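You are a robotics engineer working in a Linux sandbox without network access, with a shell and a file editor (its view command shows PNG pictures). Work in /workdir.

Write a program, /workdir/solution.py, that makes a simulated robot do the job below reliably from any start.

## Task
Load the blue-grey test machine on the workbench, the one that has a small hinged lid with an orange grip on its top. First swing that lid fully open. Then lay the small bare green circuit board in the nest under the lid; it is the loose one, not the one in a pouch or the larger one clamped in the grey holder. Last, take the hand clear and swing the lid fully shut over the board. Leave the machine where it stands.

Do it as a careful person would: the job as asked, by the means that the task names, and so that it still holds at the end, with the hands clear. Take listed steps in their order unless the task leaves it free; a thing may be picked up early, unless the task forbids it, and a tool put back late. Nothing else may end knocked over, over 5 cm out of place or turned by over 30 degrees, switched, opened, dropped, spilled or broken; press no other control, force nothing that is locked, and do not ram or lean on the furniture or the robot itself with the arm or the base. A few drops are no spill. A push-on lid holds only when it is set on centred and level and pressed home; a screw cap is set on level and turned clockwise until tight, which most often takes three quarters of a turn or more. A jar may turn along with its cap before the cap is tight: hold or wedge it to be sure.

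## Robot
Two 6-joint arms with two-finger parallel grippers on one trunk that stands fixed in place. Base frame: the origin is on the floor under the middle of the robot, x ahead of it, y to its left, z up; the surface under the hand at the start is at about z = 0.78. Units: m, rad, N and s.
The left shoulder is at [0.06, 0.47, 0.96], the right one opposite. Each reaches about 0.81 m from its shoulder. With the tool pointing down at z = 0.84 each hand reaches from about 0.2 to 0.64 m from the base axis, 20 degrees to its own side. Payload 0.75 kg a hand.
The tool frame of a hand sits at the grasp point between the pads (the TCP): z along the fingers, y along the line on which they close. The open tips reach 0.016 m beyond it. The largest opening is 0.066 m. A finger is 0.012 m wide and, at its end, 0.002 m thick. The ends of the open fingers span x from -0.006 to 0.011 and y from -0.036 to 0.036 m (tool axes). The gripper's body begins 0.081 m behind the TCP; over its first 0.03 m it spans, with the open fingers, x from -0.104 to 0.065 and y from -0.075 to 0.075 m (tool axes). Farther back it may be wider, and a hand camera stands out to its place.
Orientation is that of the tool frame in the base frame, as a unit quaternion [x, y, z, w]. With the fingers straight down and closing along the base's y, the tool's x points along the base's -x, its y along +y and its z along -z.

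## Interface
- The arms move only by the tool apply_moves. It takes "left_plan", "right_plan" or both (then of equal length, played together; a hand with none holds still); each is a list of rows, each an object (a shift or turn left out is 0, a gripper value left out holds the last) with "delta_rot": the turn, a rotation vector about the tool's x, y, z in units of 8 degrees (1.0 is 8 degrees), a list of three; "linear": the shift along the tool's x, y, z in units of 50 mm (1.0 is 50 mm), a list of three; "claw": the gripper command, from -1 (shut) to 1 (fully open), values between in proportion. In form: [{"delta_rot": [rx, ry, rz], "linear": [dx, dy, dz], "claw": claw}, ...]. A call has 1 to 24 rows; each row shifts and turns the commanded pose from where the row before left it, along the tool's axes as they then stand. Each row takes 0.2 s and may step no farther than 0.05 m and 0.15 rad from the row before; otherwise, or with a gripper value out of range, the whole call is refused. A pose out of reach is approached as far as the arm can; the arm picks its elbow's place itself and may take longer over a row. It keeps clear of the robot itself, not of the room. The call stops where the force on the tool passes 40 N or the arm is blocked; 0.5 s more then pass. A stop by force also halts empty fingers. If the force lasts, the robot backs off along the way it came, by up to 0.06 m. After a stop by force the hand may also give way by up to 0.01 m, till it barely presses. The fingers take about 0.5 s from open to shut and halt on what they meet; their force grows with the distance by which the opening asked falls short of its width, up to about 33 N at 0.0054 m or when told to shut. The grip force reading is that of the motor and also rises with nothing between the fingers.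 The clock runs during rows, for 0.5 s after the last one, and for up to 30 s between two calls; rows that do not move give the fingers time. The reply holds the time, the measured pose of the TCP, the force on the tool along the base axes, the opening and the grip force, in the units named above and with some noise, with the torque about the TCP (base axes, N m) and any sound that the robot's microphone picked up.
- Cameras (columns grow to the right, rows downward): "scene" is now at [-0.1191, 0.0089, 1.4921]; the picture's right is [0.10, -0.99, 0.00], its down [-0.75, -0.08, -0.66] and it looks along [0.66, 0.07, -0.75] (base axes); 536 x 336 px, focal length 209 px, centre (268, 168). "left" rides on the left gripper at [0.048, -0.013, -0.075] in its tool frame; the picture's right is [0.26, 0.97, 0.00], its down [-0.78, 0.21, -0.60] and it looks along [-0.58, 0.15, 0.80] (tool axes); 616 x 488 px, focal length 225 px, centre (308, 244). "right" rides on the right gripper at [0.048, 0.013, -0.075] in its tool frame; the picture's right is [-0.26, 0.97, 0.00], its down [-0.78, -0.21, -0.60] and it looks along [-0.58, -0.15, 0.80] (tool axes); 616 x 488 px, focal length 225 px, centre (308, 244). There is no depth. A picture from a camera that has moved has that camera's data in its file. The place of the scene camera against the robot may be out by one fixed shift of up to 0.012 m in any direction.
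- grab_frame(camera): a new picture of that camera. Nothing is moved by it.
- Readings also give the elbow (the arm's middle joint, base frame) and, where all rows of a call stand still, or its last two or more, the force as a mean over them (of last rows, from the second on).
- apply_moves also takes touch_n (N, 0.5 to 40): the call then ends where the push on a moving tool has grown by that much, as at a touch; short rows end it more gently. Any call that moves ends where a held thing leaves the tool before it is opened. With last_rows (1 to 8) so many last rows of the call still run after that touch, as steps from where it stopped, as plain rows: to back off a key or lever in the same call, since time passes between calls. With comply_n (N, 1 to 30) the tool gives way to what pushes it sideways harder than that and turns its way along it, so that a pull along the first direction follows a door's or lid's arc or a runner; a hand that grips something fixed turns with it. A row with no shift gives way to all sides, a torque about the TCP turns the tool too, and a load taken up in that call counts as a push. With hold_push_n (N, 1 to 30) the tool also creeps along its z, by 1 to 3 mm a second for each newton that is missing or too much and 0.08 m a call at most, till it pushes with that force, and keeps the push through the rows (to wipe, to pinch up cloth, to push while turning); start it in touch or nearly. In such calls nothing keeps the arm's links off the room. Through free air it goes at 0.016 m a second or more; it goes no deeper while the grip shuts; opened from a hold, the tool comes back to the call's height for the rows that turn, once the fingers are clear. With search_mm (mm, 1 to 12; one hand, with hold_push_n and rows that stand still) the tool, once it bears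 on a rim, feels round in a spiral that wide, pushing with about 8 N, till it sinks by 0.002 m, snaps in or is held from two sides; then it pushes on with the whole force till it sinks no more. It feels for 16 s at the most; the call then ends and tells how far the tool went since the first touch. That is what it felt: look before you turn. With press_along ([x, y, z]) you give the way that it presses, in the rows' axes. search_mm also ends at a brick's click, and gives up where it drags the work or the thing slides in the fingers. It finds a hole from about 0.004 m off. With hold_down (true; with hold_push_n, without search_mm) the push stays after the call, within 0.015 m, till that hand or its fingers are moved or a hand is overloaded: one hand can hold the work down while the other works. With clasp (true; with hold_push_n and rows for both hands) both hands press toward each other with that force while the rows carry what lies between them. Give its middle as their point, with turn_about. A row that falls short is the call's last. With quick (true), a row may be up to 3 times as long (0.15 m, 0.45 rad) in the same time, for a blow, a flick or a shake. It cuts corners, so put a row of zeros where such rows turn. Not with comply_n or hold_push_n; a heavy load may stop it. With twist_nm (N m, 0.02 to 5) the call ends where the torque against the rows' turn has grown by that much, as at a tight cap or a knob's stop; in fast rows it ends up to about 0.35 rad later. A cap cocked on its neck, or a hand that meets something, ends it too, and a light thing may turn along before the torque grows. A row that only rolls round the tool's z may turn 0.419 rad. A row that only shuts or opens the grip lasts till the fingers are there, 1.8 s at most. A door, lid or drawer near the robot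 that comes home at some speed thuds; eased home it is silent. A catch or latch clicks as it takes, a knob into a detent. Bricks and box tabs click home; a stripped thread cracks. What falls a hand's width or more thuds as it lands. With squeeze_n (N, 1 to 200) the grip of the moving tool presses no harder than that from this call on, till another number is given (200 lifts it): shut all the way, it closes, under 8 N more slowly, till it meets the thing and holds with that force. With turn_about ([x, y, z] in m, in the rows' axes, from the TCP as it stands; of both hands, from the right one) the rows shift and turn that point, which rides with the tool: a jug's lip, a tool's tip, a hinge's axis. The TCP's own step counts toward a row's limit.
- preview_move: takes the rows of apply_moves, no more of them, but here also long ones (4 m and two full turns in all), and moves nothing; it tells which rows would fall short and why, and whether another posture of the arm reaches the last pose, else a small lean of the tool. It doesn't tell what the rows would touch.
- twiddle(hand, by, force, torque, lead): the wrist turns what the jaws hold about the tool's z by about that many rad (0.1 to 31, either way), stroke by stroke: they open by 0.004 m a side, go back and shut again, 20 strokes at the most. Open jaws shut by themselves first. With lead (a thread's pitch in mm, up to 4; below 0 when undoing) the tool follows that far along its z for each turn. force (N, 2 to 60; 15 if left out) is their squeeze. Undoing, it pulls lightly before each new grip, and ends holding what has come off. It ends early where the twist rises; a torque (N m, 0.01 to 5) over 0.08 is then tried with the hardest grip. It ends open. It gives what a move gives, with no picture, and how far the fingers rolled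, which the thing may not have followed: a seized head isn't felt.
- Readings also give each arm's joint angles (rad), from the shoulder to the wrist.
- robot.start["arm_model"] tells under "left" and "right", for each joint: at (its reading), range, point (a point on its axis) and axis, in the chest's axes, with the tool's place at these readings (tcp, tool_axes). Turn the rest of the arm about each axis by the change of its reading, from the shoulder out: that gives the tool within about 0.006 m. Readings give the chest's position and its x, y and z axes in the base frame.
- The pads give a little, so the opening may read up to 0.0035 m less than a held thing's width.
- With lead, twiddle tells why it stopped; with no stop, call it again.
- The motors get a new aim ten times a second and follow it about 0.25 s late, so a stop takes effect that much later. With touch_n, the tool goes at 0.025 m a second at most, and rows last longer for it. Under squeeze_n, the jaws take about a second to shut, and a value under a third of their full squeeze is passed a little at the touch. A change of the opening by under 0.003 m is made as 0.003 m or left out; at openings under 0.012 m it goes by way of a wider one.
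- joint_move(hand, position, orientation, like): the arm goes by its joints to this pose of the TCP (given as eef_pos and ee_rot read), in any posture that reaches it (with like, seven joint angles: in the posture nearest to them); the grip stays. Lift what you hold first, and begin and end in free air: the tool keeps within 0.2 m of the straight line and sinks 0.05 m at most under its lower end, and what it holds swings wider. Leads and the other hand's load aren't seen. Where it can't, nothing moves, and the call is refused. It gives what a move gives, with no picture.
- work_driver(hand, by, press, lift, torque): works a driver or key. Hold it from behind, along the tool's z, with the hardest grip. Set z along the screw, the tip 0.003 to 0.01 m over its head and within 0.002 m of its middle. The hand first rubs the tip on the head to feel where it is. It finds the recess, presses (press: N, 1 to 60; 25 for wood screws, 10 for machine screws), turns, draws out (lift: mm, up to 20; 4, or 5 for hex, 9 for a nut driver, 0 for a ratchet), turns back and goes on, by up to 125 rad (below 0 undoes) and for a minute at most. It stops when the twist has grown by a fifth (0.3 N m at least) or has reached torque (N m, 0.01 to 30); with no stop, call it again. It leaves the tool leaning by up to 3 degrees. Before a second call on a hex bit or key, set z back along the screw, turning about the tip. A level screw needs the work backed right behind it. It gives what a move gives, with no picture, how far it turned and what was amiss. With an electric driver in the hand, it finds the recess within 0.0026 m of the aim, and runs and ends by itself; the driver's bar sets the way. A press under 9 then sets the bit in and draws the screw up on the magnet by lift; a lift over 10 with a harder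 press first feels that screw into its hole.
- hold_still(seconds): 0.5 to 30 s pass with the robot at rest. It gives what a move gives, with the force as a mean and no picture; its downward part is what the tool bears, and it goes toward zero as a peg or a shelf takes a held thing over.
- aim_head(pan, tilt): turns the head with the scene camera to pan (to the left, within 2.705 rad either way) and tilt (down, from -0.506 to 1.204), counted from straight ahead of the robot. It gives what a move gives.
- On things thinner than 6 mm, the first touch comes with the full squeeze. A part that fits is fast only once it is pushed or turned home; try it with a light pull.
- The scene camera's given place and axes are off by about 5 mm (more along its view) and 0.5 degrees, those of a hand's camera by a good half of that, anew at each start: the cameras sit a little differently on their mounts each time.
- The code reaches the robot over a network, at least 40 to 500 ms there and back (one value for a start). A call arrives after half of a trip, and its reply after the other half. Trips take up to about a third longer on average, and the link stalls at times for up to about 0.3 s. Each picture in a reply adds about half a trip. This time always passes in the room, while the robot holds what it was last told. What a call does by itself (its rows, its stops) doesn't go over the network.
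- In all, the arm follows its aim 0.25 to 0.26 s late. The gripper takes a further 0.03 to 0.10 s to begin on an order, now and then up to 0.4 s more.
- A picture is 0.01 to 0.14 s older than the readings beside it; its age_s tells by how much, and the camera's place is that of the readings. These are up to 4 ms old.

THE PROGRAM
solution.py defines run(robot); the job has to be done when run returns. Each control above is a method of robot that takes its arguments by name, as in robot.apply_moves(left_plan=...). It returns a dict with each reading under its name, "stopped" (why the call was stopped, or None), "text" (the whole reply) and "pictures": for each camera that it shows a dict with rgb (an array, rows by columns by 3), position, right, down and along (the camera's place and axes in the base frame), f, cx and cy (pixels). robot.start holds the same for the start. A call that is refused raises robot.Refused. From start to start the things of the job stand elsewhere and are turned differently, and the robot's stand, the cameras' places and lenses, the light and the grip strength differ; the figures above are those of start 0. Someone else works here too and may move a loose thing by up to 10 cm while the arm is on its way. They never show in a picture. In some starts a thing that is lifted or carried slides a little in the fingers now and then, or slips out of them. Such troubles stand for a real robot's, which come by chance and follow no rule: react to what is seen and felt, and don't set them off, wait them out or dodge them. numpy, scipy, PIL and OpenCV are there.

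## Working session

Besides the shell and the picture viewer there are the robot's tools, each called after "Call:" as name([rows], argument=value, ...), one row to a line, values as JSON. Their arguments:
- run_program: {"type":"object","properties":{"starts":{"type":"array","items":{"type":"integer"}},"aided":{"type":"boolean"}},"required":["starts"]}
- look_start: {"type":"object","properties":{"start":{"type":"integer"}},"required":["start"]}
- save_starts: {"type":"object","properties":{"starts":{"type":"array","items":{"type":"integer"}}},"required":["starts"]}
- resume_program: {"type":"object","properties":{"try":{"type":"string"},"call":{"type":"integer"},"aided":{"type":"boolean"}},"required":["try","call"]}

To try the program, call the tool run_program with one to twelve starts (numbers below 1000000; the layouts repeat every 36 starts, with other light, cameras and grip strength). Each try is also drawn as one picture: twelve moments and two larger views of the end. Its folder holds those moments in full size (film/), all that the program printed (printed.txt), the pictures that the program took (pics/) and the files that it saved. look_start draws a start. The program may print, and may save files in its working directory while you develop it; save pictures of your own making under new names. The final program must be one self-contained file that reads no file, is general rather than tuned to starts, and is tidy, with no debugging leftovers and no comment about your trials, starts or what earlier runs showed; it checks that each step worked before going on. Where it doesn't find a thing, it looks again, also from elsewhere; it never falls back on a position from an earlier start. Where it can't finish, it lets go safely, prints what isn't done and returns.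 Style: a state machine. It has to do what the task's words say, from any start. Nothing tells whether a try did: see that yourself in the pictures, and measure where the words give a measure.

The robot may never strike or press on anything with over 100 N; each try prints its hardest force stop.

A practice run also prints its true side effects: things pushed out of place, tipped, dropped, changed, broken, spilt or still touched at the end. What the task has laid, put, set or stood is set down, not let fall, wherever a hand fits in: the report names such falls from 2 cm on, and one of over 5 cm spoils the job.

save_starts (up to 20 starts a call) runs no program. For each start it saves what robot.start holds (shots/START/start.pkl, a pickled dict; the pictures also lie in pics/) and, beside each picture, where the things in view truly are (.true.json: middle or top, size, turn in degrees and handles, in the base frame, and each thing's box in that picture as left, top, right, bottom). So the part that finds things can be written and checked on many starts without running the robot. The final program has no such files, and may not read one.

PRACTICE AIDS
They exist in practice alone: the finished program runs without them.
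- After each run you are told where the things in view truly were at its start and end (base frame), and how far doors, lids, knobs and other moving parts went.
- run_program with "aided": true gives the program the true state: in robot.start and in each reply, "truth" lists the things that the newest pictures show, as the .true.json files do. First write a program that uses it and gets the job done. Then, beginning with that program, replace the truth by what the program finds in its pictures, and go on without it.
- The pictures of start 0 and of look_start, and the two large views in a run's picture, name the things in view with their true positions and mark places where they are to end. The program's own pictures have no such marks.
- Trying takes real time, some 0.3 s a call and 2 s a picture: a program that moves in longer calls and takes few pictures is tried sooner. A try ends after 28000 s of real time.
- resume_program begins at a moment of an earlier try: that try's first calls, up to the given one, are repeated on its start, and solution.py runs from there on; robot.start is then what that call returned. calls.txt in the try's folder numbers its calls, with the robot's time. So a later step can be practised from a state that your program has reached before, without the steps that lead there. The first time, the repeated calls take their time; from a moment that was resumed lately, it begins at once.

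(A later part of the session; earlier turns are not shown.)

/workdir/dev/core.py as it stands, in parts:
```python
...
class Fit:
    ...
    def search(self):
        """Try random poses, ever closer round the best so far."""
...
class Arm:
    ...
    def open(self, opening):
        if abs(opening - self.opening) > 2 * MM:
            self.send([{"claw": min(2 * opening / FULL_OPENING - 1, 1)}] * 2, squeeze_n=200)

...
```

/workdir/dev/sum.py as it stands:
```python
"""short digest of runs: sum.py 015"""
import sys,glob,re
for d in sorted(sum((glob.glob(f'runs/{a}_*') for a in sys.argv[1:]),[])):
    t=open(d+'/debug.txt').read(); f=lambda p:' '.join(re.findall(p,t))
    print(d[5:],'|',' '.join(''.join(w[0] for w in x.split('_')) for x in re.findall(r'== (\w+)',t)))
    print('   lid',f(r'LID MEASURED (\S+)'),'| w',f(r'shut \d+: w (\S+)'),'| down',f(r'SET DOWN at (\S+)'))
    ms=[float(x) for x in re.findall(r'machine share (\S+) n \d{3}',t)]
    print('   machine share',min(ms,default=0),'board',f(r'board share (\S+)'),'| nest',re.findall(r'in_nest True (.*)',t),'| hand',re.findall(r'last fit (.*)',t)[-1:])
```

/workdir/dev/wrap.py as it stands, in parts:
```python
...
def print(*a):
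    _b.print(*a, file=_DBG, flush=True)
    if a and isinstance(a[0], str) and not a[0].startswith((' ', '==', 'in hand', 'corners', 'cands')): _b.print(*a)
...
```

```bash
cd /workdir; python3 dev/sum.py 018; sed -n '/DROPPED/,$p' runs/018_start11/debug.txt | cut -c1-220 | head -120
```

```text
018_start11 | FM OL FB PB PB PB LB FB PB PB FB PB TB FB PB LB CN SL
   lid 0.3 0.7 95.2 95.2 95.4 95.5 0.4 | w 29.4 29.8 21.4 21.1 41.3 41.3 21.1 29.8 | down -0.8 -3.5 -0.8 0.1 0.7 0.4 -0.3 0.3
   machine share 0.66 board 0.98 0.98 0.98 0.95 0.92 0.24 0.39 0.22 1.00 1.00 1.00 0.99 1.00 0.96 0.87 1.00 0.91 0.97 | nest ['[ 1.8 -0.2  0.   0.   0.   1. ]'] | hand ['[-3.2 -0.3  0.6  0.5 -0.2 -0.1] 0.96']
018_start20 | FM OL FB PB PB PB LB FB PB FB PB FB PB FB PB FB PB FB PB FB PB FB PB FB PB FB PB FB PB FB PB FB PB FB PB FB
   lid 0.0 0.1 95.3 95.3 | w 29.4 29.7 21.3 21.1 | down -1.5 -1.1 -0.6
   machine share 0.76 board 1.00 0.99 0.95 0.98 0.95 0.60 0.76 0.06 0.14 0.04 0.07 0.00 0.45 0.13 0.73 0.45 0.07 0.35 0.56 0.59 0.72 0.68 0.56 0.52 0.47 0.28 0.54 0.54 0.45 0.48 0.42 0.16 0.12 0.74 0.35 0.00 0.13 0.72 0.25 0.15 0.73 0.38 0.41 0.00 0.15 0.77 0.00 0.15 0.74 0.36 0.00 0.12 0.68 0.36 0.50 0.12 0.74 0.22 0.45 0.10 0.74 0.47 0.14 0.35 0.73 0.36 0.53 0.10 0.72 0.22 0.18 0.50 0.11 0.74 | nest [] | hand ['[-0.2  0.2 -0.2  0.   0.   5.3] 0.95']
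018_start23 | FM OL FB PB FB PB FB PB PB FB PB PB PB LB FB PB PB FB PB TB FB PB LB FB PB LB CN SL
   lid 0.1 -0.0 95.4 95.4 95.1 95.2 -0.3 | w 29.4 29.8 21.2 21.2 21.1 41.3 41.3 21.1 21.1 29.9 | down -0.3 -0.5 -0.0 -0.8 0.7 0.1 0.6 -0.5 -0.5 -0.9
   machine share 0.71 board 1.00 0.98 0.85 0.99 0.99 0.98 1.00 0.99 0.99 0.97 0.99 0.95 0.93 0.95 0.40 0.44 0.17 0.25 1.00 1.00 0.95 1.00 0.98 0.94 0.97 0.95 0.95 0.99 0.95 0.98 0.96 | nest ['[2.5 0.8 0.  0.  0.  1.5]'] | hand ['[-0.9 -0.1  0.5  0.  -0.7  0.2] 0.95']
018_start9 | FM OL FB PB PB PB LB FB PB PB PB LB CN SL
   lid -0.1 0.0 93.4 93.4 93.8 94.0 0.2 | w 29.5 29.8 21.1 21.1 21.3 21.1 29.5 | down -0.5 1.2 -1.1 -0.8 -0.6 -1.0 -0.5
   machine share 0.77 board 0.96 0.97 0.97 0.96 0.92 0.98 0.96 0.95 0.97 0.91 0.97 | nest ['[2.1 1.2 0.  0.  0.  0.2]'] | hand ['[-1.7 -0.3 -0.1  0.4  3.2 -0.2] 0.75']
DROPPED call 72 at [-151.   63.    3.] yaw -45.0 tilt 150 z [0.773, 0.793]
LAY_BOARD: injected slip
   [74 t122.8] left -> [395.8  49.3 877.9] miss [ 0.8  0.5  0.5 -0.  -0.2  0.1] w 41.3 F [2.6, -4.5, -7.5]
== FIND_BOARD call 74 t 122.8
   [75 t124.3] left -> [402.9  58.  950. ] miss [-0.5  0.4  0.4 -0.1 -0.1  0.1] w 41.3 F [-14.5, 19.6, -5.4]
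      TRUE board [0.279, 0.062, 0.783] yaw -45.0 tilt 150 lid 95.0
   [77] sight left machine share 0.84 n 463 lid 94.7 innov [-1.4  1.2 -4.2  0.5  0.   0.3] dhand [ 1.4  0.3  3.6 -0.5 -0.1 -0.2] err [ 0.9  6.9  2.3  0.1  4.2 -2.4] at [433.3  -1.4 779.9] yaw 0.1 0.6s
   [77] sight left board share 0.24 n 110 lid 0.0 innov [-1.  -1.1  0.   0.   0.   6.4] dhand [0. 0. 0. 0. 0. 0.] err [ 0.9  6.9  2.3  0.1  4.2 -2.4]  0.1s
   [77] sight left board share 0.39 n 98 lid 0.0 innov [ 2.3 -1.5 -0.1  0.  -0.   1.6] dhand [0. 0. 0. 0. 0. 0.] err [ 0.9  6.9  2.3  0.1  4.2 -2.4]  0.1s
   [77] sight left board share 0.22 n 110 lid 0.0 innov [ 1.  -0.8 -0.1  0.  -0.  -1. ] dhand [0. 0. 0. 0. 0. 0.] err [ 0.9  6.9  2.3  0.1  4.2 -2.4]  0.1s
   [78 t133.9] left -> [ 269.8  328.9 1000. ] miss [-2.7  2.1  1.8 -1.2 -0.4 -0. ] w 65.9 F [9.6, -8.6, 2.5]
      TRUE board [0.279, 0.062, 0.783] yaw -45.0 tilt 150 lid 95.0
   [80 t140.3] left -> [282.  60. 950.] miss [ 1.2  0.3 -0.7  0.3  0.  -0.2] w 65.9 F [-8.1, 17.0, -5.0]
      TRUE board [0.279, 0.062, 0.783] yaw -45.0 tilt 150 lid 95.0
   [81] sight left machine share 0.90 n 289 lid 95.4 innov [ 1.8 -0.3  0.2 -0.2 -0.6  0. ] dhand [-0.2 -0.1  1.3  0.1  0.5 -0. ] err [ 1.3  8.5  3.8  1.1  4.6 -1.7] at [433.3  -1.3 780. ] yaw 0.1 0.5s
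   [81] sight left board share 1.00 n 110 lid 0.0 innov [-1.9  0.3  2.8 -0.7 -0.1 -3.3] dhand [-0.6  0.1 -1.5  0.  -0.4 -0.1] err [ 0.7  8.6  2.3  1.2  4.1 -1.8] at [279.2  61.  786.5] yaw -45.0 0.1s
   in_nest False [-132.2   10.6  -37.     0.     0.   -45.1]
== PICK_BOARD call 81 t 140.3
   [82 t147.9] left -> [279.  61. 860.] miss [ 1.4 -1.2  1.  -0.4 -0.3 -0.4] w 65.9 F [1.7, 0.0, 5.2]
      TRUE board [0.279, 0.062, 0.783] yaw -45.0 tilt 150 lid 95.0
   [83] sight left machine share 0.99 n 83 lid 95.2 innov [-0.3  0.3  1.   0.6 -0.8 -0.1] dhand [ 1.3  0.3  0.5 -0.6  0.8  0.1] err [ 3.   9.6  2.4  0.7  4.6 -0.9] at [433.3  -1.3 780. ] yaw 0.1 0.3s
   [83] sight left board share 1.00 n 110 lid 0.0 innov [ 0.9  0.7  2.2 -0.9  0.5 -0.4] dhand [-0.3  0.3 -0.9 -0.1 -0.4 -0.1] err [ 2.7 10.   1.5  0.6  4.2 -0.9] at [279.5  60.2 786.8] yaw -45.1 0.1s
   [85 t151.5] left -> [279.5  60.2 798. ] miss [ 2.  -0.2  1.2 -0.2 -0.1  0.5] w 57.9 F [1.6, -3.6, 4.9]
      TRUE board [0.279, 0.062, 0.783] yaw -45.0 tilt 150 lid 95.0
   [86] sight left machine share 0.84 n 32 lid 95.2 innov [ 1.3  1.3  1.6 -0.2  0.   0.2] dhand [0. 0. 0. 0. 0. 0.] err [ 3.7 10.5  1.4  0.7  4.  -0.5]  0.2s
   [86] sight left board share 1.00 n 108 lid 0.0 innov [ 0.3  1.2  1.5 -0.3 -0.2 -0. ] dhand [-0.   0.4 -0.7  0.  -0.1 -0. ] err [ 3.6 10.9  0.7  0.8  3.9 -0.5] at [279.8  60.5 786.7] yaw -45.3 0.1s
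   [87 t153.2] left -> [279.8  60.5 792. ] miss [-0.8  0.5 -0.7  0.3  0.1  0.4] w 57.9 F [-1.6, 3.0, 4.9]
   [88 t154.6] left -> [279.8  60.5 778.5] miss [ 0.1 -1.6  1.6  0.1 -0.1  0.1] w 57.6 F [3.7, -7.9, 12.9]
   [89 t155.6] left -> [279.8  60.5 775.5] miss [ 0.4 -2.   4.6 -0.2 -0.2 -0. ] w 58.6 F [3.9, -6.8, 15.6]
   SET DOWN at 0.1
   [91] left shut 14: w 41.3 force 12.3
   [92 t160.1] left -> [279.8  60.5 802. ] miss [-2.8  3.5 -5.1  1.2  0.4 -0.1] w 41.3 F [1.3, -3.5, -8.9]
   [93 t161.0] left -> [279.8  60.5 802. ] miss [ 0.  -2.4  0.3 -0.3 -0.2 -0.1] w 41.3 F [-0.3, -0.8, -7.1]
== PASS_BOARD call 93 t 161.0
   [95 t168.2] left -> [283.1 158.5 802. ] miss [ 0.7 -2.1  2.5 -0.4 -0.3 -0.2] w 41.3 F [7.3, -13.1, -5.4]
   [96 t169.2] left -> [283.1 158.5 802. ] miss [ 0.2  0.5  0.5 -0.2 -0.2  0.2] w 41.3 F [-0.5, -1.7, 3.0]
   [97 t170.1] left -> [283.1 158.5 802. ] miss [-0.7  1.6 -0.6  0.   0.3  0.2] w 41.3 F [-7.8, 10.5, 1.2]
   put held [   0.     0.     0.   127.3 -127.3   -0. ] last fit [ 0.3  1.2  1.5 -0.3 -0.2 -0. ] 1.0
   [98 t171.0] left -> [283.1 158.5 792. ] miss [ 0.6 -0.4  0.3 -0.3 -0.1  0.1] w 41.3 F [2.3, -2.5, 6.1]
   [99 t172.4] left -> [283.1 158.5 778.5] miss [ 0.5 -0.   2.2 -0.3 -0.2 -0. ] w 41.3 F [1.8, -3.1, 11.4]
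   [100 t173.4] left -> [283.1 158.5 775.5] miss [ 0.8 -0.3  5.2 -0.2 -0.3  0.1] w 41.3 F [-6.2, 12.2, 16.3]
   SET DOWN at 0.7
   [103 t177.1] left -> [284.2 157.6 815.6] miss [ 0.9 -0.8  2.2 -0.3 -0.3 -0.1] w 52.2 F [-0.9, 1.9, -9.8]
== FIND_BOARD call 103 t 177.1
   [104 t180.7] left -> [283.1 158.5 950. ] miss [-0.   1.   0.8 -0.2 -0.1 -0.3] w 52.2 F [0.1, 0.4, -8.9]
      TRUE board [0.281, 0.155, 0.783] yaw 170.0 tilt 150 lid 95.0
   [106] sight left machine share 0.66 n 103 lid 95.2 innov [ 1.2  0.4 -0.4  0.  -0.1  0. ] dhand [-0.8 -0.3  0.6 -0.   0.1 -0. ] err [ 0.2  7.3  2.   0.5  4.4 -1.4] at [433.3  -1.4 780. ] yaw 0.1 0.3s
   [106] sight left board share 0.99 n 110 lid 0.0 innov [ 1.6  0.3 -0.6  0.4 -0.5 -4.3] dhand [ 0.2 -0.1  0.3  0.1  0.  -0. ] err [ 0.4  7.3  2.3  0.6  4.4 -1.4] at [283.5 157.1 785.4] yaw 170.0 0.1s
   in_nest False [-127.4  106.5  -37.     0.     0.   169.9]
== PICK_BOARD call 106 t 182.1
   [107 t191.4] left -> [275.1 108.5 846.2] miss [ 0.3 -0.4 -0.1 -0.  -0.   0.2] w 65.9 F [-5.8, 20.5, 0.7]
      TRUE board [0.281, 0.155, 0.783] yaw 170.0 tilt 150 lid 95.0
   [108] sight left machine share 0.78 n 67 lid 95.2 innov [ 0.3 -2.2 -3.2 -0.2  0.7 -0.1] dhand [0. 0. 0. 0. 0. 0.] err [-0.4 10.5  2.2  1.9  4.6  0. ]  0.3s
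   [108] sight left board share 1.00 n 110 lid 0.0 innov [ 0.8  2.1  0.3 -3.   0.3  0.1] dhand [ 0.9  2.   0.1 -1.2  0.4 -0.3] err [ 0.5 12.5  2.3  0.6  5.  -0.3] at [283.3 156.2 785.8] yaw 169.9 0.1s
   [110 t194.9] left -> [281.4 145.4 797.4] miss [-2.5  0.3 -2.2  0.2 -0.1  0.1] w 57.9 F [1.6, -7.1, 2.7]
   [111 t195.8] left -> [281.4 145.4 797.4] miss [-0.2  0.9 -0.1  0.5 -0.1  0.2] w 57.9 F [-1.9, 3.1, -5.6]
      TRUE board [0.281, 0.155, 0.783] yaw 170.0 tilt 150 lid 95.0
   [112] sight left machine share 0.00 n 0 lid 95.2 innov [-0. -0.  0. -0.  0. -0.] dhand [0. 0. 0. 0. 0. 0.] err [ 0.2 12.9  2.6  0.7  4.6  0.3]  0.0s
   [112] sight left board share 0.96 n 110 lid 0.0 innov [ 0.8 -0.8  1.3 -0.9  0.1 -0.1] dhand [ 0.2 -0.8 -0.5 -0.2  0.1 -0. ] err [ 0.5 12.1  2.1  0.5  4.7  0.3] at [283.  156.9 785.7] yaw 169.8 0.1s
   [113 t197.3] left -> [281.8 149.7 792.7] miss [-0.2 -0.6 -0.5  0.2  0.1  0.1] w 57.9 F [5.7, -17.8, -6.0]
   [114 t198.7] left -> [283.1 157.  781.7] miss [ 1.1 -1.9  2.2 -0.1 -0.2  0.3] w 57.9 F [5.8, -17.7, -3.7]
   [115 t199.6] left -> [283.1 157.  778.7] miss [ 1.  -2.1  4.9 -0.2 -0.5 -0.2] w 57.9 F [3.2, -9.2, 13.4]
   SET DOWN at 0.4
   [117] left shut 14: w 41.3 force 12.0
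   [118 t204.1] left -> [283.1 157.  805.2] miss [-0.5  0.  -2.2  0.1 -0.  -0.4] w 41.3 F [5.6, -15.2, -7.8]
== TURN_BOARD call 118 t 204.1
   [119 t208.5] left -> [282.5 157.  813. ] miss [ 0.8 -1.8  2.5 -0.4 -0.2 -0.1] w 41.3 F [2.7, -3.3, 5.3]
      TRUE board [0.279, 0.153, 0.814] yaw -11.0 tilt 56 lid 95.0
   [120] sight left machine share 0.54 n 76 lid 95.2 innov [ 3.6 -0.8  4.1 -0.5 -0.3  0.3] dhand [0. 0. 0. 0. 0. 0.] err [20.3 -0.1 11.8 -4.5 -0.9  1.5]  0.3s
   [121 t210.3] left -> [282.5 157.  792.2] miss [ 0.4 -1.1  1.3 -0.2 -0.   0.2] w 41.3 F [-7.1, 5.1, 7.3]
   [122 t211.2] left -> [282.5 157.  792.2] miss [ 1.2 -1.1  0.  -0.4 -0.6 -0. ] w 41.3 F [-3.3, 2.5, 6.8]
   [123 t212.3] left -> [282.5 157.  792.2] miss [ 2.1  0.4  3.  -0.1 -0.5  0.1] w 41.3 F [7.5, -4.6, -11.1]
   [125 t215.0] left -> [285.8 170.5 823.8] miss [ 0.3 -1.2  1.5 -0.3 -0.5  0.2] w 52.2 F [8.9, -6.5, -10.5]
== FIND_BOARD call 125 t 215.0
   [126 t219.0] left -> [284.1 154.2 950. ] miss [ 1.   2.1 -1.1 -0.  -0.1  0.1] w 52.2 F [-8.2, 12.0, -2.3]
      TRUE board [0.281, 0.161, 0.785] yaw -10.0 tilt 0 lid 95.0
   [128] sight left machine share 0.75 n 100 lid 95.2 innov [ 0.7 -1.2  2.2 -0.4  0.1 -0. ] dhand [-0.9  0.  -1.3  0.4 -0.   0. ] err [ 0.3  7.6  1.1  0.4  4.2 -1.4] at [433.3  -1.4 780. ] yaw 0.1 0.3s
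   [128] sight left board share 0.87 n 110 lid 0.0 innov [-0.1 -0.3 -1.7 -0.2 -0.3 -4.2] dhand [ 0.4 -0.9  1.6  0.3  0.3  0.1] err [ 0.7  6.7  2.7  0.6  4.6 -1.3] at [283.8 160.5 780. ] yaw -10.1 0.1s
   in_nest False [-127.3  110.1  -37.     0.     0.   -10.2]
== PICK_BOARD call 128 t 220.4
   [129 t226.6] left -> [254.3 165.8 856.1] miss [ 2.1  0.9  3.   0.  -0.2  0.1] w 65.9 F [0.0, -1.6, 6.5]
   [130 t227.6] left -> [254.3 165.8 856.1] miss [ 0.8  0.5 -0.3  0.1 -0.5 -0.2] w 65.9 F [1.5, -1.1, 7.3]
      TRUE board [0.281, 0.161, 0.785] yaw -10.0 tilt 0 lid 95.0
   [131] sight left machine share 0.84 n 129 lid 95.8 innov [ 3.2 -1.   0.6 -0.1 -0.3  0.6] dhand [-1.2  2.5  0.5  0.1  0.3 -0.6] err [ 8.1 17.1 -0.1  2.8  2.5  1. ] at [433.3  -1.4 780. ] yaw 0.1 0.3s
   [131] sight left board share 1.00 n 110 lid 0.0 innov [-3.8 -0.3  1.2  0.2  0.3 -4.4] dhand [ 0.1  0.1 -1.4 -0.2 -0.3 -0. ] err [ 8.3 17.2 -1.4  2.6  2.2  1. ] at [283.1 161.5 780. ] yaw -10.4 0.1s
   [133 t231.8] left -> [276.4 162.7 798.6] miss [ 0.5  1.3  0.2 -0.1 -0.4  0.2] w 38.1 F [-5.0, 10.4, 5.4]
      TRUE board [0.281, 0.161, 0.785] yaw -10.0 tilt 0 lid 95.0
   [134] sight left machine share 0.00 n 1 lid 95.2 innov [-0.  0.  0.  0. -0.  0.] dhand [0. 0. 0. 0. 0. 0.] err [10.9 18.1 -0.5  2.6  1.5  1.4]  0.1s
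   [134] sight left board share 0.91 n 110 lid 0.0 innov [-4.9  0.2  1.4 -0.   0.2 -4.6] dhand [ 0.7 -0.  -1.4 -0.  -0.2  0. ] err [11.6 18.  -2.   2.6  1.3  1.4] at [283.  161.7 780. ] yaw -10.6 0.1s
   [135 t234.0] left -> [278.6 162.5 793.1] miss [ 1.6 -0.4  0.3  0.  -0.3  0. ] w 38.1 F [-6.2, 9.3, 4.4]
   [136 t235.0] left -> [278.6 162.5 793.1] miss [-0.8 -1.4  0.9 -0.3 -0.1 -0.2] w 38.1 F [4.7, -10.8, -8.2]
   [137 t235.9] left -> [278.6 162.5 793.1] miss [ 1.2  1.3 -1.1  0.3 -0.1  0.1] w 38.1 F [-4.4, 10.1, 4.0]
   [138 t237.3] left -> [283.  161.7 780.4] miss [ 2.  -0.9  1.3  0.  -0.   0.3] w 37.8 F [-7.2, 10.1, 7.8]
   [139 t238.3] left -> [283.  161.7 777.4] miss [ 2.  -2.4  4.2 -0.3 -0.6 -0.3] w 38.1 F [-2.5, -4.2, 15.9]
   SET DOWN at -0.3
   [141] left shut 14: w 21.1 force 12.6
   [142 t242.7] left -> [283.  161.7 803.9] miss [ 0.7 -0.   0.2 -0.  -0.3  0.1] w 21.8 F [0.0, 1.7, -10.9]
== LAY_BOARD call 142 t 242.7
   [143 t244.9] left -> [308.2  50.5 804.1] miss [-0.8  2.  -3.   0.4  0.3  0.3] w 21.1 F [-4.4, 15.9, 2.3]
   [144 t246.1] left -> [308.2  50.5 840.9] miss [-1.1 -1.1 -4.4  0.5  0.5 -0.3] w 21.1 F [0.3, 0.6, -9.1]
   [145 t247.1] left -> [308.2  50.5 840.9] miss [-0.3 -0.9 -2.2 -0.1  0.1 -0.1] w 21.1 F [5.7, -18.0, -4.0]
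   [146 t249.1] left -> [411.2  50.6 840.9] miss [-1.4  0.4 -3.   0.1  0.6 -0.1] w 21.1 F [-9.8, 17.1, 0.8]
      TRUE board [0.407, 0.05, 0.842] yaw 0.0 tilt 1 lid 95.0
   [147] sight left machine share 0.78 n 171 lid 95.4 innov [-1.5  1.4 -1.7  0.   0.2  0. ] dhand [ 1.3 -1.3  1.5 -0.  -0.2 -0. ] err [ 5.7 13.7 -3.9  1.7  3.5 -0. ] at [433.3  -1.3 780. ] yaw 0.1 0.4s
   put held [   3.7   -0.     0.6   -0.  -158.     0. ] last fit [-3.2 -0.3  0.6  0.5 -0.2 -0.1] 0.96
   [148 t250.8] left -> [414.4  50.6 830.9] miss [-0.4 -0.1 -0.9 -0.2  0.3 -0.1] w 21.1 F [1.8, -3.5, 6.0]
   [149 t252.3] left -> [414.4  50.6 817.4] miss [ 0.9 -0.5  2.  -0.1 -0.1  0.1] w 21.4 F [0.3, -0.9, 7.6]
   [150 t253.3] left -> [414.4  50.6 814.4] miss [ 1.1 -0.6  4.8 -0.  -0.3  0.1] w 21.4 F [-7.0, 11.5, 7.8]
   SET DOWN at 0.3
   [153 t256.9] left -> [409.9  49.9 853.5] miss [-0.3 -0.7 -2.5  0.2  0.3  0. ] w 32.3 F [0.0, 0.1, -9.4]
== CHECK_NEST call 153 t 256.9
   [154 t258.6] left -> [378.2  50.6 925. ] miss [-0.8 -0.8  0.2  0.1 -0.2 -0.3] w 32.3 F [-0.1, 1.7, -8.0]
      TRUE board [0.41, 0.051, 0.822] yaw 1.0 tilt 0 lid 95.0
   [156] sight left machine share 0.90 n 436 lid 95.3 innov [ 0.8 -0.  -0.2 -0.1 -0.5 -0.1] dhand [ 0.1 -0.3  0.7  0.1  0.4  0.1] err [ 3.4 10.8 -2.3  1.5  4.5 -1.1] at [433.2  -1.3 779.9] yaw 0.1 0.6s
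   [156] sight left machine share 0.90 n 436 lid 95.4 innov [ 0.   0.  -0.1 -0.1 -0.2 -0. ] dhand [ 0.2 -0.1  0.2  0.   0.1  0. ] err [ 3.6 10.7 -2.2  1.5  4.6 -1.1] at [433.3  -1.3 780. ] yaw 0.1 0.6s
   LID MEASURED 95.4
   [156] sight left board share 0.97 n 110 lid 0.0 innov [-3.7  0.7  1.6  1.5  1.  -4.9] dhand [ 0.   0.  -0.1 -0.  -0.  -0. ] err [ 3.7 10.7 -2.2  1.5  4.6 -1.1] at [413.   50.4 818.6] yaw 1.1 0.1s
   in_nest True [ 1.8 -0.2  0.   0.   0.   1. ]
== SHUT_LID call 156 t 259.9
   [157 t264.5] left -> [378.2  50.6 925. ] miss [ 0.4  0.1  1.9  0.3 -0.   0.3] w 65.9 F [11.2, -19.5, 1.4]
```

```bash
cd /workdir; grep -n -B32 -A12 "passed its limit" runs/018_start23/debug.txt | cut -c1-240 | head -90
```

```text
52-== PICK_BOARD call 28 t 48.5
53-   [29 t54.0] right -> [ 281.8 -262.8  860. ] miss [-0.4  0.3  0.2  0.4 -0.2 -0.3] w 66.0 F [1.5, 0.6, 5.9]
54-      TRUE board [0.287, -0.258, 0.785] yaw 224.0 tilt 0 lid 94.9
55-   mount right 3 [ 2.4 -0.6  2.8  0.1 -0.1  0.3] first [ 2.4 -0.6  2.8  0.1 -0.   0.4]
56-   [30] sight right machine share 0.78 n 276 lid 95.3 innov [ 4.4  2.5 -3.4 -0.3  0.6 -0.3] dhand [-3.6 -3.5  0.9  0.3 -0.5  0.3] err [-5.6 -4.1  1.3  0.5 -1.1  6.4] at [429.2  -6.2 780.1] yaw -1.0 0.4s
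57-   [30] sight right board share 0.98 n 110 lid 0.0 innov [-0.   0.3  0.9  0.   0.2  1. ] dhand [ 0.   0.1 -0.9  0.1 -0.1 -0. ] err [-5.6 -4.   0.4  0.6 -1.2  6.4] at [ 281.4 -265.9  780. ] yaw 43.0 0.1s
58-   [32 t57.8] right -> [ 281.4 -265.9  798. ] miss [-1.9  2.1 -0.3  0.1  0.2  0.8] w 38.0 F [0.6, 0.4, 5.8]
59-      TRUE board [0.271, -0.347, 0.785] yaw 233.0 tilt 0 lid 94.9
60-   [33] sight right machine share 0.83 n 84 lid 95.4 innov [ 4.4  0.6  1.2  0.   0.2 -0.5] dhand [-1.9 -1.7 -0.8 -0.1 -0.1  0.5] err [-7.7 -5.6  0.1  0.6 -1.2  7. ] at [429.4  -6.2 780.1] yaw -1.0 0.2s
61-   [33] sight right board share 0.85 n 87 lid 0.0 innov [-0.9 -1.5 -0.5  0.1 -0.   9.2] dhand [-0.3  0.1  0.4 -0.1 -0.  -0.1] err [-8.  -5.5  0.5  0.5 -1.2  6.9] at [ 265.9 -341.5  780. ] yaw 51.2 0.1s
62-PICK_BOARD: the board has moved
63-   [35 t60.9] right -> [ 277.3 -266.2  836.4] miss [-2.  -0.7 -0.1 -0.1  0.3 -0.3] w 48.0 F [-1.2, -0.1, -9.7]
64-== FIND_BOARD call 35 t 60.9
65-   [36 t64.5] right -> [ 265.9 -341.5  950. ] miss [1.5 2.9 2.3 0.8 0.  0.2] w 48.0 F [11.6, 7.4, -0.5]
66-      TRUE board [0.269, -0.354, 0.785] yaw 233.0 tilt 0 lid 94.9
67-   mount right 4 [ 2.3 -0.7  2.9  0.1 -0.   0.3] first [ 2.4 -0.6  2.8  0.1 -0.   0.4]
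68-   [38] sight right machine share 0.00 n 0 lid 95.4 innov [ 0. -0.  0.  0. -0. -0.] dhand [ 0.  0.  0.  0.  0. -0.] err [-6.5 -5.2 -1.3 -0.1 -1.4  6.5]  0.0s
69-   [38] sight right board share 0.99 n 110 lid 0.0 innov [-0.1 -0.3 -1.2 -0.1 -0.  -0.4] dhand [ 0.  -0.   1.2  0.   0.1  0. ] err [-6.5 -5.2 -0.1 -0.1 -1.3  6.5] at [ 261.5 -362.1  780. ] yaw 53.6 0.1s
70-   in_nest False [-139.8 -410.5  -37.     0.     0.    54.6]
71-== PICK_BOARD call 38 t 65.7
72-   [39 t71.7] right -> [ 261.5 -362.1  860. ] miss [-0.8  0.2  0.2 -0.1  0.5 -0. ] w 66.0 F [1.4, 1.5, 6.5]
73-      TRUE board [0.269, -0.354, 0.785] yaw 233.0 tilt 0 lid 94.9
74-   [40] sight right machine share 0.75 n 308 lid 95.4 innov [-4.9  2.6  0.3  0.2  0.8  0.8] dhand [-0.8 -0.2 -1.  -0.2 -0.7 -0.8] err [-8.6 -6.1 -0.4  0.  -2.   6. ] at [429.3  -6.2 780.4] yaw -0.9 0.4s
75-   [40] sight right board share 0.99 n 110 lid 0.0 innov [-0.8 -0.3 -0.3 -0.  -0.  -1.6] dhand [-0.  -0.   0.3 -0.   0.  -0. ] err [-8.6 -6.1 -0.2  0.  -2.   6. ] at [ 260.7 -363.5  780. ] yaw 52.4 0.1s
76-   [42 t75.5] right -> [ 260.7 -363.5  798. ] miss [-1.1  1.9  1.5  0.1  0.5  0.3] w 38.0 F [2.6, 1.6, 7.7]
77-      TRUE board [0.269, -0.354, 0.785] yaw 233.0 tilt 0 lid 94.9
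78-   [43] sight right machine share 0.75 n 73 lid 95.4 innov [ 1.3  0.8  1.7  0.  -0.  -0. ] dhand [ 0.  0.  0.  0. -0.  0.] err [-9.4 -5.9  0.6  0.2 -1.9  6.2]  0.2s
79-   [43] sight right board share 0.98 n 110 lid 0.0 innov [-1.2  0.   0.7 -0.  -0.  -1.7] dhand [ 0.1  0.  -0.7 -0.   0.   0. ] err [-9.2 -5.9 -0.1  0.2 -1.9  6.2] at [ 259.6 -363.4  780. ] yaw 52.4 0.1s
80-   [44 t77.3] right -> [ 259.6 -363.4  792. ] miss [-1.6  1.  -0.5  0.2  0.2  0.3] w 38.0 F [2.0, 0.1, 6.8]
81-   [45 t78.1] right -> [ 259.6 -363.4  792. ] miss [-0.9  0.9  0.1 -0.1  0.4  0.3] w 38.0 F [-10.3, -4.9, 0.7]
82-   [46 t79.3] right -> [ 259.6 -363.4  778.5] miss [-1.   0.2  1.4  0.2  0.   0.1] w 37.7 F [-1.4, 0.7, 19.9]
83-   [47 t80.1] right -> [ 259.6 -363.4  775.5] miss [-0.2  0.3  4.3  0.1 -0.1 -0.2] w 37.0 F [-13.8, -6.9, 36.3]
84:      text: ['stops so far: 1, the hardest at 40 N', 'stopped in row 1 (right hand): the force on the tool passed its limit at 40 N (the readings are from after the stop); the commanded pose is now the measured one']
85:PICK_BOARD: the right arm was stopped: stopped in row 1 (right hand): the force on the tool passed its limit at 40 N (the readings are from after the stop); the commanded pose is now the measured one
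86-      text: ['stops so far: 1, the hardest at 40 N']
87-      text: ['stops so far: 1, the hardest at 40 N']
88-   [50 t82.9] right -> [ 258.7 -362.8  820.1] miss [ 0.6 -2.  -2.3 -0.7 -0.4 -0.1] w 47.6 F [-0.5, -0.7, -10.5]
89-== FIND_BOARD call 50 t 82.9
90-      text: ['stops so far: 1, the hardest at 40 N']
91-   [51 t85.1] right -> [ 259.6 -363.4  950. ] miss [ 0.8 -2.1  0.4 -0.6 -0.5 -0.1] w 47.6 F [0.8, 2.0, -9.0]
92-      text: ['stops so far: 1, the hardest at 40 N']
93-      TRUE board [0.269, -0.354, 0.785] yaw 233.0 tilt 0 lid 94.9
94-   [53] sight right machine share 0.00 n 0 lid 95.4 innov [ 0.  0.  0. -0.  0. -0.] dhand [0. 0. 0. 0. 0. 0.] err [-7.3 -5.5 -1.4 -0.4 -1.7  5.8]  0.0s
95-   [53] sight right board share 1.00 n 110 lid 0.0 innov [-0.6 -0.5 -0.4 -0.1  0.1 -1.8] dhand [0.  0.2 0.4 0.1 0.1 0. ] err [-7.3 -5.3 -1.  -0.3 -1.7  5.8] at [ 261.5 -361.5  780. ] yaw 52.2 0.1s
96-   in_nest False [-139.8 -409.9  -37.     0.     0.    53.2]
97-== PICK_BOARD call 53 t 86.4
```

```bash
cd /workdir; cat > dev/downs.py <<'E'
import sys,glob,re
for d in sorted(sum((glob.glob(f'runs/{a}_*') for a in sys.argv[1:]),[])):
    L=open(d+'/debug.txt').read().split('\n'); out=[]
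    for i,l in enumerate(L):
        if 'SET DOWN' in l or 'passed its limit' in l and 'text' in l:
            seq=[]; j=i-1
            while j>0:
                m=re.search(r'(left|right) -> \[(.*?)\] miss \[(.*?)\] w (\S+) F \[(.*?)\]',L[j]); j-=1
                if not m:
                    if 'text' in L[j+1]: continue
                    break
                z=float(m[2].split()[2]); mi=float(m[3].split()[2]); F=[float(x) for x in m[5].split(',')]
                seq.append((m[1][0],z,mi,F[2]))
                if len(seq)>1 and z-seq[-2][1]>6: break
            out.append(seq[0][0]+' '+' '.join(f'({s[2]:.1f},{s[3]:.0f})' for s in seq[::-1][1:])+' h%s'%(l.split()[-1] if 'SET' in l else 'STOP'))
    print(d[5:],' | '.join(out))
E
python3 dev/downs.py 015 016 017 018
```

```text
015_start1 r (0.8,10) (3.8,12) h-0.7 | r (2.0,5) (4.1,8) h-0.4 | l (1.4,9) (4.4,13) h-0.1 | l (2.6,7) (5.5,9) h1.0Traceback (most recent call last):
  File "/workdir/dev/downs.py", line 15, in <module>
    out.append(seq[0][0]+' '+' '.join(f'({s[2]:.1f},{s[3]:.0f})' for s in seq[::-1][1:])+' h%s'%(l.split()[-1] if 'SET' in l else 'STOP'))
               ~~~^^^
IndexError: list index out of range
```

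View /workdir/runs/018_start20/film.png

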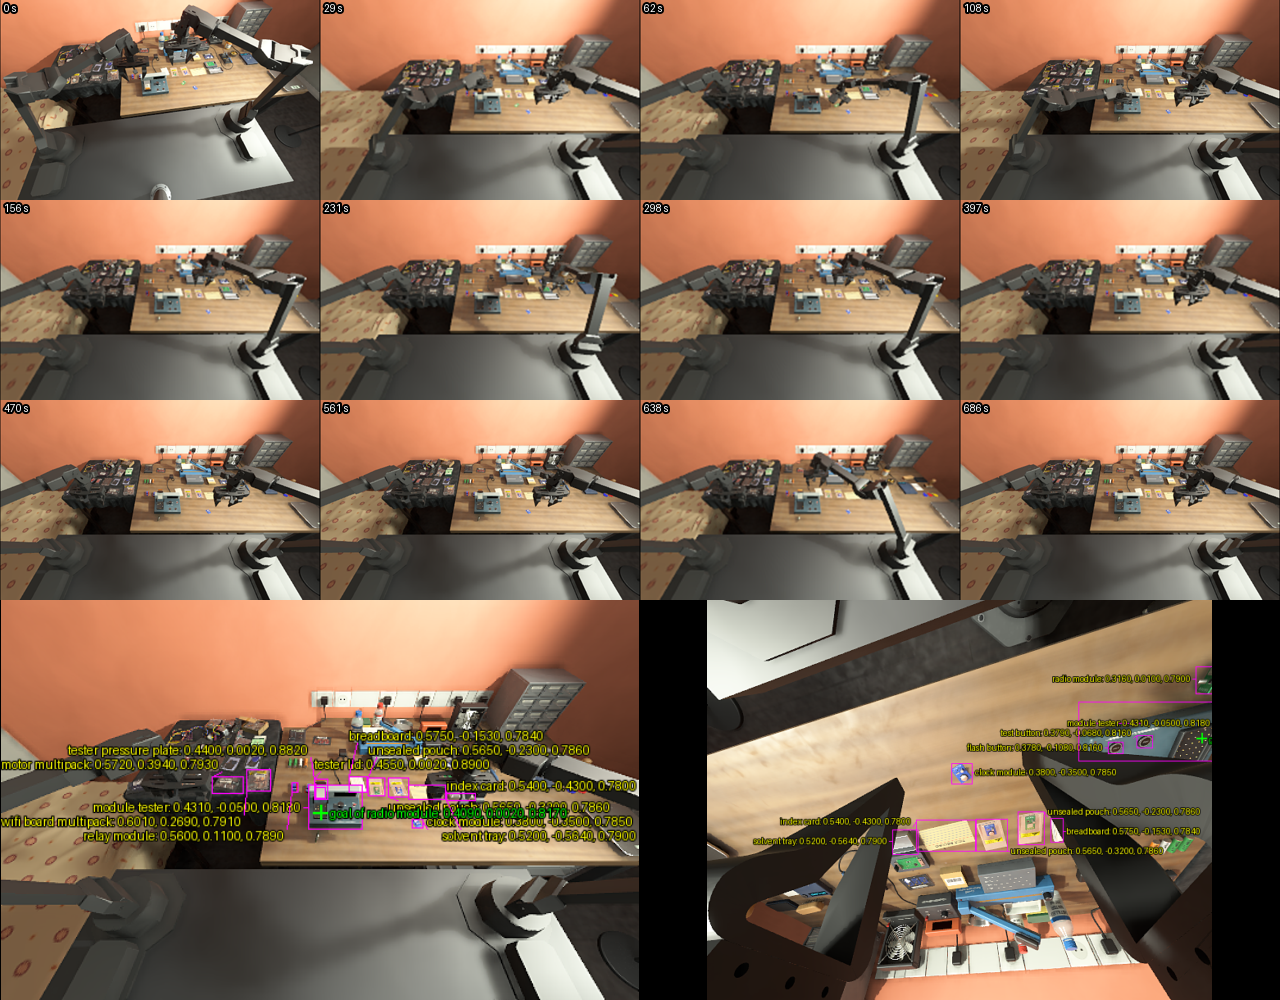

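```bash
cd /workdir; sed -i 's/            out.append(seq/            if seq: out.append(seq/' dev/downs.py; python3 dev/downs.py 015 016 017 018 | cut -c1-260; sed -n '/DROPPED/,$p' runs/018_start20/debug.txt | grep -E "sight (left|right) board|==|BOARD:|in_nest" | cut -c1-100,160-230 | head -50
```

```text
015_start1 r (0.8,10) (3.8,12) h-0.7 | r (2.0,5) (4.1,8) h-0.4 | l (1.4,9) (4.4,13) h-0.1 | l (2.6,7) (5.5,9) h1.0
015_start14 r (1.7,7) (4.5,16) h0.0 | r (2.5,7) (5.4,11) h0.9 | l (1.6,6) (4.6,12) h0.1 | l (2.1,10) (4.3,12) h-0.2
015_start16 r (1.4,15) (4.4,21) h-0.1 | r (1.3,11) (4.2,20) h-0.3 | r (0.8,9) (3.8,13) h-0.7 | l (0.9,6) (4.0,10) h-0.5 | l (0.7,9) (3.7,14) h-0.8 | l (0.6,12) (3.6,15) h-0.9 | l (0.2,4) (3.1,14) h-1.4
015_start19 r (0.8,6) (2.6,9) (5.5,15) h-2.0 | r (0.1,6) (2.4,5) h-2.1 | l (0.4,6) (3.2,13) h-1.3 | l (1.1,12) (3.7,13) h-0.8
015_start2 r (1.0,10) (4.0,19) h-0.5 | r (1.6,7) (4.8,12) h0.3 | l (1.2,6) (4.3,14) h-0.2 | l (2.3,10) (5.2,12) h0.7
015_start21 r (1.2,12) (4.1,15) h-0.4 | r (1.3,9) (4.2,12) h-0.3 | l (1.3,6) (4.3,11) h-0.2 | l (0.5,12) (3.3,9) h-1.2
015_start30 r (1.4,10) (4.2,17) h-0.3 | r (1.4,7) (4.6,10) h0.1 | l (0.5,5) (3.1,10) h-1.4 | l (1.3,8) (4.1,6) h-0.4
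015_start4 r (1.0,8) (3.9,19) h-0.6 | r (1.2,5) (3.0,10) (6.1,15) h-1.4 | l (1.6,9) (4.5,9) h0.0 | l (1.5,7) (4.1,11) h-0.4
016_start42 r (1.0,9) (3.8,17) h-0.7 | l (1.4,5) (4.4,12) h-0.1 | l (2.2,10) (4.7,6) h0.2
016_start45 r (1.0,11) (3.9,18) h-0.6 | r (1.2,10) (4.1,18) h-0.4 | r (2.2,12) (5.1,16) h0.6 | l (0.5,7) (3.3,11) h-1.2 | l (1.3,7) (4.2,9) h-0.3
016_start46 r (1.0,11) (4.0,12) h-0.5 | l (0.7,4) (3.6,10) h-0.9 | l (0.5,9) (3.5,12) h-1.0 | l (0.8,13) (3.8,17) h-0.7 | l (1.2,12) (4.1,12) h-0.4 | l (0.4,8) (3.5,13) h-1.0 | l (1.0,8) (3.7,5) h-0.8
016_start47 r (1.3,13) (4.2,14) h-0.3 | r (0.2,6) (1.8,4) (4.7,13) h-2.8 | l (0.0,6) (3.0,11) h-1.5 | l (0.7,9) (2.7,13) (5.7,14) h-1.8
016_start49 r (0.7,9) (3.5,22) h-1.0 | r (0.8,6) (3.6,10) h-0.9 | l (1.8,5) (4.7,13) h0.2 | l (2.6,7) (5.4,9) h0.9
016_start56 r (-0.2,9) (2.7,16) h-1.8 | r (0.4,10) (3.5,11) h-1.0 | l (1.8,4) (4.8,10) h0.3 | l (2.0,9) (4.8,11) h0.3
016_start58 r (1.0,12) (3.9,22) h-0.6 | r (1.3,6) (4.5,10) h-0.0 | l (1.9,8) (4.8,10) h0.3 | l (2.5,8) (5.3,11) h0.8
016_start59 r (1.2,11) (4.1,18) h-0.4 | r (0.4,7) (3.6,12) h-0.9 | l (1.4,8) (4.4,12) h-0.1 | l (2.0,8) (4.6,12) h0.1
017_start11 r (0.5,8) (3.4,15) h-1.1 | r (0.9,6) (3.7,14) h-0.8 | r (-0.9,6) (1.8,7) (4.9,8) h-2.6 | l (1.0,8) (3.9,12) h-0.6
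017_start13 r (0.9,14) (3.7,26) h-0.8 | r (1.3,20) (4.2,30) h-0.3 | r (1.1,11) (3.9,24) h-0.6 | r (0.9,8) (3.8,6) h-0.7 | l (0.8,7) (3.8,12) h-0.7 | l (6.3,10) (9.4,14) h4.9 | l (2.2,7) (3.9,4) (6.8,8) h-0.7
017_start20 r (0.9,6) (3.1,12) h-1.4 | r (0.8,8) (3.7,14) h-0.8 | l (0.7,6) (3.7,11) h-0.8
017_start22 r (1.1,13) (4.2,23) h-0.3 | r (1.4,15) (4.3,24) h-0.2 | r (2.4,14) (5.6,8) h1.1 | l (0.7,8) (3.7,13) h-0.8 | l (0.6,6) (3.3,9) h-1.2 | l (1.1,10) (4.1,7) h-0.4 | l (1.8,5) (4.0,12) h-0.5 | l (1.5,5) (3.5,10) (6.5,15) h-1.0
017_start23 r (0.7,13) (3.7,21) h-0.8 | r (1.6,12) (4.5,15) h-0.0 | r (0.9,5) (3.6,10) h-0.9 | l (1.1,4) (4.0,9) h-0.5
017_start3 r (1.8,10) (4.8,15) h0.3 | r (2.5,13) (5.5,10) h1.0 | l (0.2,4) (3.1,10) h-1.4 | l (2.4,5) (3.1,9) (6.1,12) h-1.4 | l (-0.2,11) (2.8,14) h-1.7
017_start6 r (-0.0,9) (2.9,15) h-1.6 | r (-0.1,5) (1.1,2) (4.1,6) h-3.4 | l (0.4,4) (3.5,9) h-1.0 | l (5.7,8) (8.6,16) h4.1 | l (3.4,9) (4.7,9) (6.9,11) h-0.6
017_start9 r (1.0,10) (3.9,11) h-0.6 | r (2.6,12) (5.6,15) h1.1 | l (0.5,6) (3.4,13) h-1.1
018_start11 r (0.4,13) (3.7,11) h-0.8 | r (0.6,5) (1.2,6) (4.0,12) h-3.5 | l (0.7,4) (3.7,14) h-0.8 | l (1.6,13) (4.6,16) h0.1 | l (2.2,11) (5.2,16) h0.7 | l (2.2,-4) (4.9,13) h0.4 | l (1.3,8) (4.2,16) h-0.3 | l (2.0,8) (4.8,8) h0.3
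018_start20 r (0.0,7) (3.0,14) h-1.5 | r (0.3,8) (3.4,12) h-1.1 | l (0.9,6) (3.9,9) h-0.6
018_start23 r (1.4,20) (4.3,36) hSTOP | r (1.3,15) (4.2,33) h-0.3 | r (1.1,12) (4.0,25) h-0.5 | r (1.4,10) (4.5,13) h-0.0 | l (0.7,8) (3.7,16) h-0.8 | l (2.3,12) (5.2,14) h0.7 | l (1.6,12) (4.6,15) h0.1 | l (2.2,8) (5.1,11) h0.6 | l (1.0,11) (4.0,18) h-0.5 | l
018_start9 r (1.1,9) (4.0,16) h-0.5 | r (2.7,7) (5.7,12) h1.2 | l (0.5,4) (3.4,8) h-1.1 | l (0.8,9) (3.7,15) h-0.8 | l (0.9,10) (3.9,15) h-0.6 | l (0.6,9) (3.5,15) h-1.0 | l (1.3,8) (4.0,10) h-0.5
LAY_BOARD: injected slip
== FIND_BOARD call 70 t 111.3
   [74] sight right board share 0.60 n 10 lid 0.0 innov [ 1.2 -1.2  0.2  0.   0.   1.4] dhand [0. 0.
   [74] sight right board share 0.76 n 86 lid 0.0 innov [  3.5  -2.8  -1.4 -12.7  -0.7  -1.5] dhand .3  5. ] at [ 496.  -111.9  815.9] yaw -91.4 0.1s
   in_nest False [  75.2 -109.9    0.    -0.    -0.   -91.1]
== PICK_BOARD call 74 t 120.0
   [77] sight right board share 0.06 n 93 lid 0.0 innov [ 0.2 -3.4  0.6  0.5 -0.  -0.7] dhand [0. 0.
   [77] sight right board share 0.14 n 77 lid 0.0 innov [-0.6 -1.1  0.   0.3  0.  -5.3] dhand [0. 0.
   [77] sight right board share 0.04 n 110 lid 0.0 innov [-0.1  0.   0.   0.   0.   0. ] dhand [0. 0
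PICK_BOARD: the board is not where it was
== FIND_BOARD call 78 t 134.0
   [80] sight right board share 0.07 n 82 lid 0.0 innov [-1.  -3.5 -0.  -0.   0.  -2.1] dhand [0. 0.
   [80] sight right board share 0.00 n 1 lid 0.0 innov [-8.3 -9.2  1.   0.3 -0.3 25.5] dhand [0. 0. 
   [86] sight right board share 0.45 n 22 lid 0.0 innov [ 0.   1.1  0.1  0.4 -0.1 -3.5] dhand [ 0.  1s
   [86] sight right board share 0.13 n 85 lid 0.0 innov [ 5.   3.3 -1.1  0.6  0.4 -3.8] dhand [ 0.  1s
   [88] sight right board share 0.73 n 110 lid 0.0 innov [-1.1  6.  -0.1 -6.2  5.7 28.4] dhand [ 0.1.2] at [497.  -73.6 822.1] yaw 94.1 0.1s
   in_nest False [ 77.  -72.4   0.    0.    0.   91.4]
== PICK_BOARD call 88 t 163.7
PICK_BOARD: no hand can get at the board
== FIND_BOARD call 88 t 163.7
   [96] sight right board share 0.45 n 20 lid 0.0 innov [-0.1  1.4  0.1  0.4 -0.1 -3.4] dhand [ 0.  1s
   [96] sight right board share 0.07 n 82 lid 0.0 innov [ 5.3  1.8 -0.8 -0.4  1.1 -1. ] dhand [ 0.  1s
   [98] sight right board share 0.35 n 110 lid 0.0 innov [  2.2 -11.1  -0.1   0.   -0.   19.1] dhand.2]  0.1s
   [98] sight right board share 0.56 n 110 lid 0.0 innov [-1.4 -5.9 -0.1  7.7 -0.1  2.4] dhand [ 0. .1s
   [104] sight right board share 0.59 n 108 lid 0.0 innov [-17.5 -30.    9.9  -3.5   1.6 -16. ] dhan5.6]  0.1s
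   [104] sight right board share 0.72 n 109 lid 0.0 innov [-3.8  2.2 -3.   0.3  1.4  7.7] dhand [ 1.5.3] at [ 623.9 -582.   785.3] yaw 1.7 0.1s
   in_nest False [ 205.4 -579.4  -37.     0.     0.     1.5]
== PICK_BOARD call 104 t 217.7
PICK_BOARD: no hand can get at the board
== FIND_BOARD call 104 t 217.7
   [106] sight right board share 0.68 n 110 lid 0.0 innov [-0.7  2.2  1.4  0.2  0.1 16.9] dhand [-0.3.4   3.6] at [ 591.  -537.7  780. ] yaw -1.5 0.1s
   in_nest False [ 172.4 -535.2  -37.     0.     0.    -1.2]
== PICK_BOARD call 106 t 225.0
   [110] sight right board share 0.56 n 110 lid 0.0 innov [ -4.    3.6   2.3  -0.   -0.1 -45.1] dhan3.6   5. ]  0.1s
   [110] sight right board share 0.52 n 110 lid 0.0 innov [ -2.8  -0.7   1.5  -0.3  -0.3 -10.6] dhan3.6   5. ]  0.1s
   [110] sight right board share 0.47 n 110 lid 0.0 innov [-26.3   5.2  -6.    0.9   1.6 -30.4] dhan3.6   5. ]  0.1s
   [110] sight right board share 0.28 n 110 lid 0.0 innov [20.  -0.5  0.4 -0.3 -0.7 -4.1] dhand [ 0.5. ]  0.1s
PICK_BOARD: the board is not where it was
== FIND_BOARD call 111 t 235.6
   [113] sight right board share 0.54 n 110 lid 0.0 innov [ -1.3   6.    4.1  -0.1   1.  -29.7] dhan3.5   4.3]  0.1s
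   [113] sight right board share 0.54 n 110 lid 0.0 innov [-17.8   3.9  -0.4   0.3   0.6 -11.5] dhan3.5   4.3]  0.1s
   [113] sight right board share 0.45 n 110 lid 0.0 innov [-27.1   5.3  -4.8   0.7   2.4 -29.9] dhan3.5   4.3]  0.1s
   [113] sight right board share 0.48 n 110 lid 0.0 innov [23.4  5.1  4.9 -0.  -2.1 17.4] dhand [ 0.4.3]  0.1s
   [119] sight right board share 0.42 n 40 lid 0.0 innov [ 1.8  1.8 -0.6 -0.7 -0.7 -4.7] dhand [ 0. .1s
   [119] sight right board share 0.16 n 110 lid 0.0 innov [ 2.3  1.9 -0.7 -1.1  0.9 -4.6] dhand [ 0.0.1s
   [119] sight right board share 0.12 n 40 lid 0.0 innov [-0.  -4.9 -0.6  0.5  0.5 -3.1] dhand [ 0. .1s
   [121] sight right board share 0.74 n 110 lid 0.0 innov [ 1.7  7.7 -0.5 -5.6  5.4 28.7] dhand [ 0.5.2] at [496.5 -73.6 822.4] yaw 94.5 0.1s
   in_nest False [ 76.5 -72.3   0.    0.    0.   91.9]
== PICK_BOARD call 121 t 264.3
PICK_BOARD: no hand can get at the board
```

```bash
cd /workdir; grep -H -E "sight (left|right) board share 0\.(6[5-9]|7|8[0-7])" runs/01[3-8]_*/debug.txt | grep -v 018_start20 | sed -E 's/runs\///; s/debug.txt: +//; s/dhand.*\] at/at/; s/lid 0.0//' | cut -c1-150; echo; grep -h -E "sight (left|right) board share" runs/01[3-8]_*/debug.txt | grep -c " at "
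```

```text
015_start16/[118] sight left board share 0.65 n 110  innov [-0.3 -1.  -0.3  0.  -0.1 -3.9] at [316.9  31.  780. ] yaw -45.9 0.1s
015_start16/[121] sight left board share 0.71 n 110  innov [-1.1 -0.9 -0.5  0.  -0.1 -1.6] at [317.9  30.5 779.9] yaw -43.6 0.1s
015_start16/[141] sight left board share 0.71 n 110  innov [-0.4 -0.8 -1.4  0.  -0.4  1.5] at [308.7  57.  779.9] yaw -4.4 0.1s
015_start16/[144] sight left board share 0.66 n 110  innov [-1.1  0.4 -0.3 -0.  -0.1  1.3] at [310.2  58.5 780. ] yaw -4.7 0.1s
016_start58/[53] sight left board share 0.87 n 110  innov [-4.8  0.8  0.3  0.  -0.  -5.9] at [311.7  44.5 780. ] yaw 0.1 0.1s
017_start6/[74] sight left board share 0.82 n 110  innov [-1.6 -1.5  2.2  0.8 11.9  6. ] at [432.5  55.6 819. ] yaw 0.2 0.1s
017_start9/[28] sight right board share 0.87 n 110  innov [-1.   0.4 -0.1  0.   0.  -3.9] at [ 468.1 -194.   780. ] yaw 14.1 0.2s
018_start11/[128] sight left board share 0.87 n 110  innov [-0.1 -0.3 -1.7 -0.2 -0.3 -4.2] at [283.8 160.5 780. ] yaw -10.1 0.1s
018_start23/[33] sight right board share 0.85 n 87  innov [-0.9 -1.5 -0.5  0.1 -0.   9.2] at [ 265.9 -341.5  780. ] yaw 51.2 0.1s

357
```

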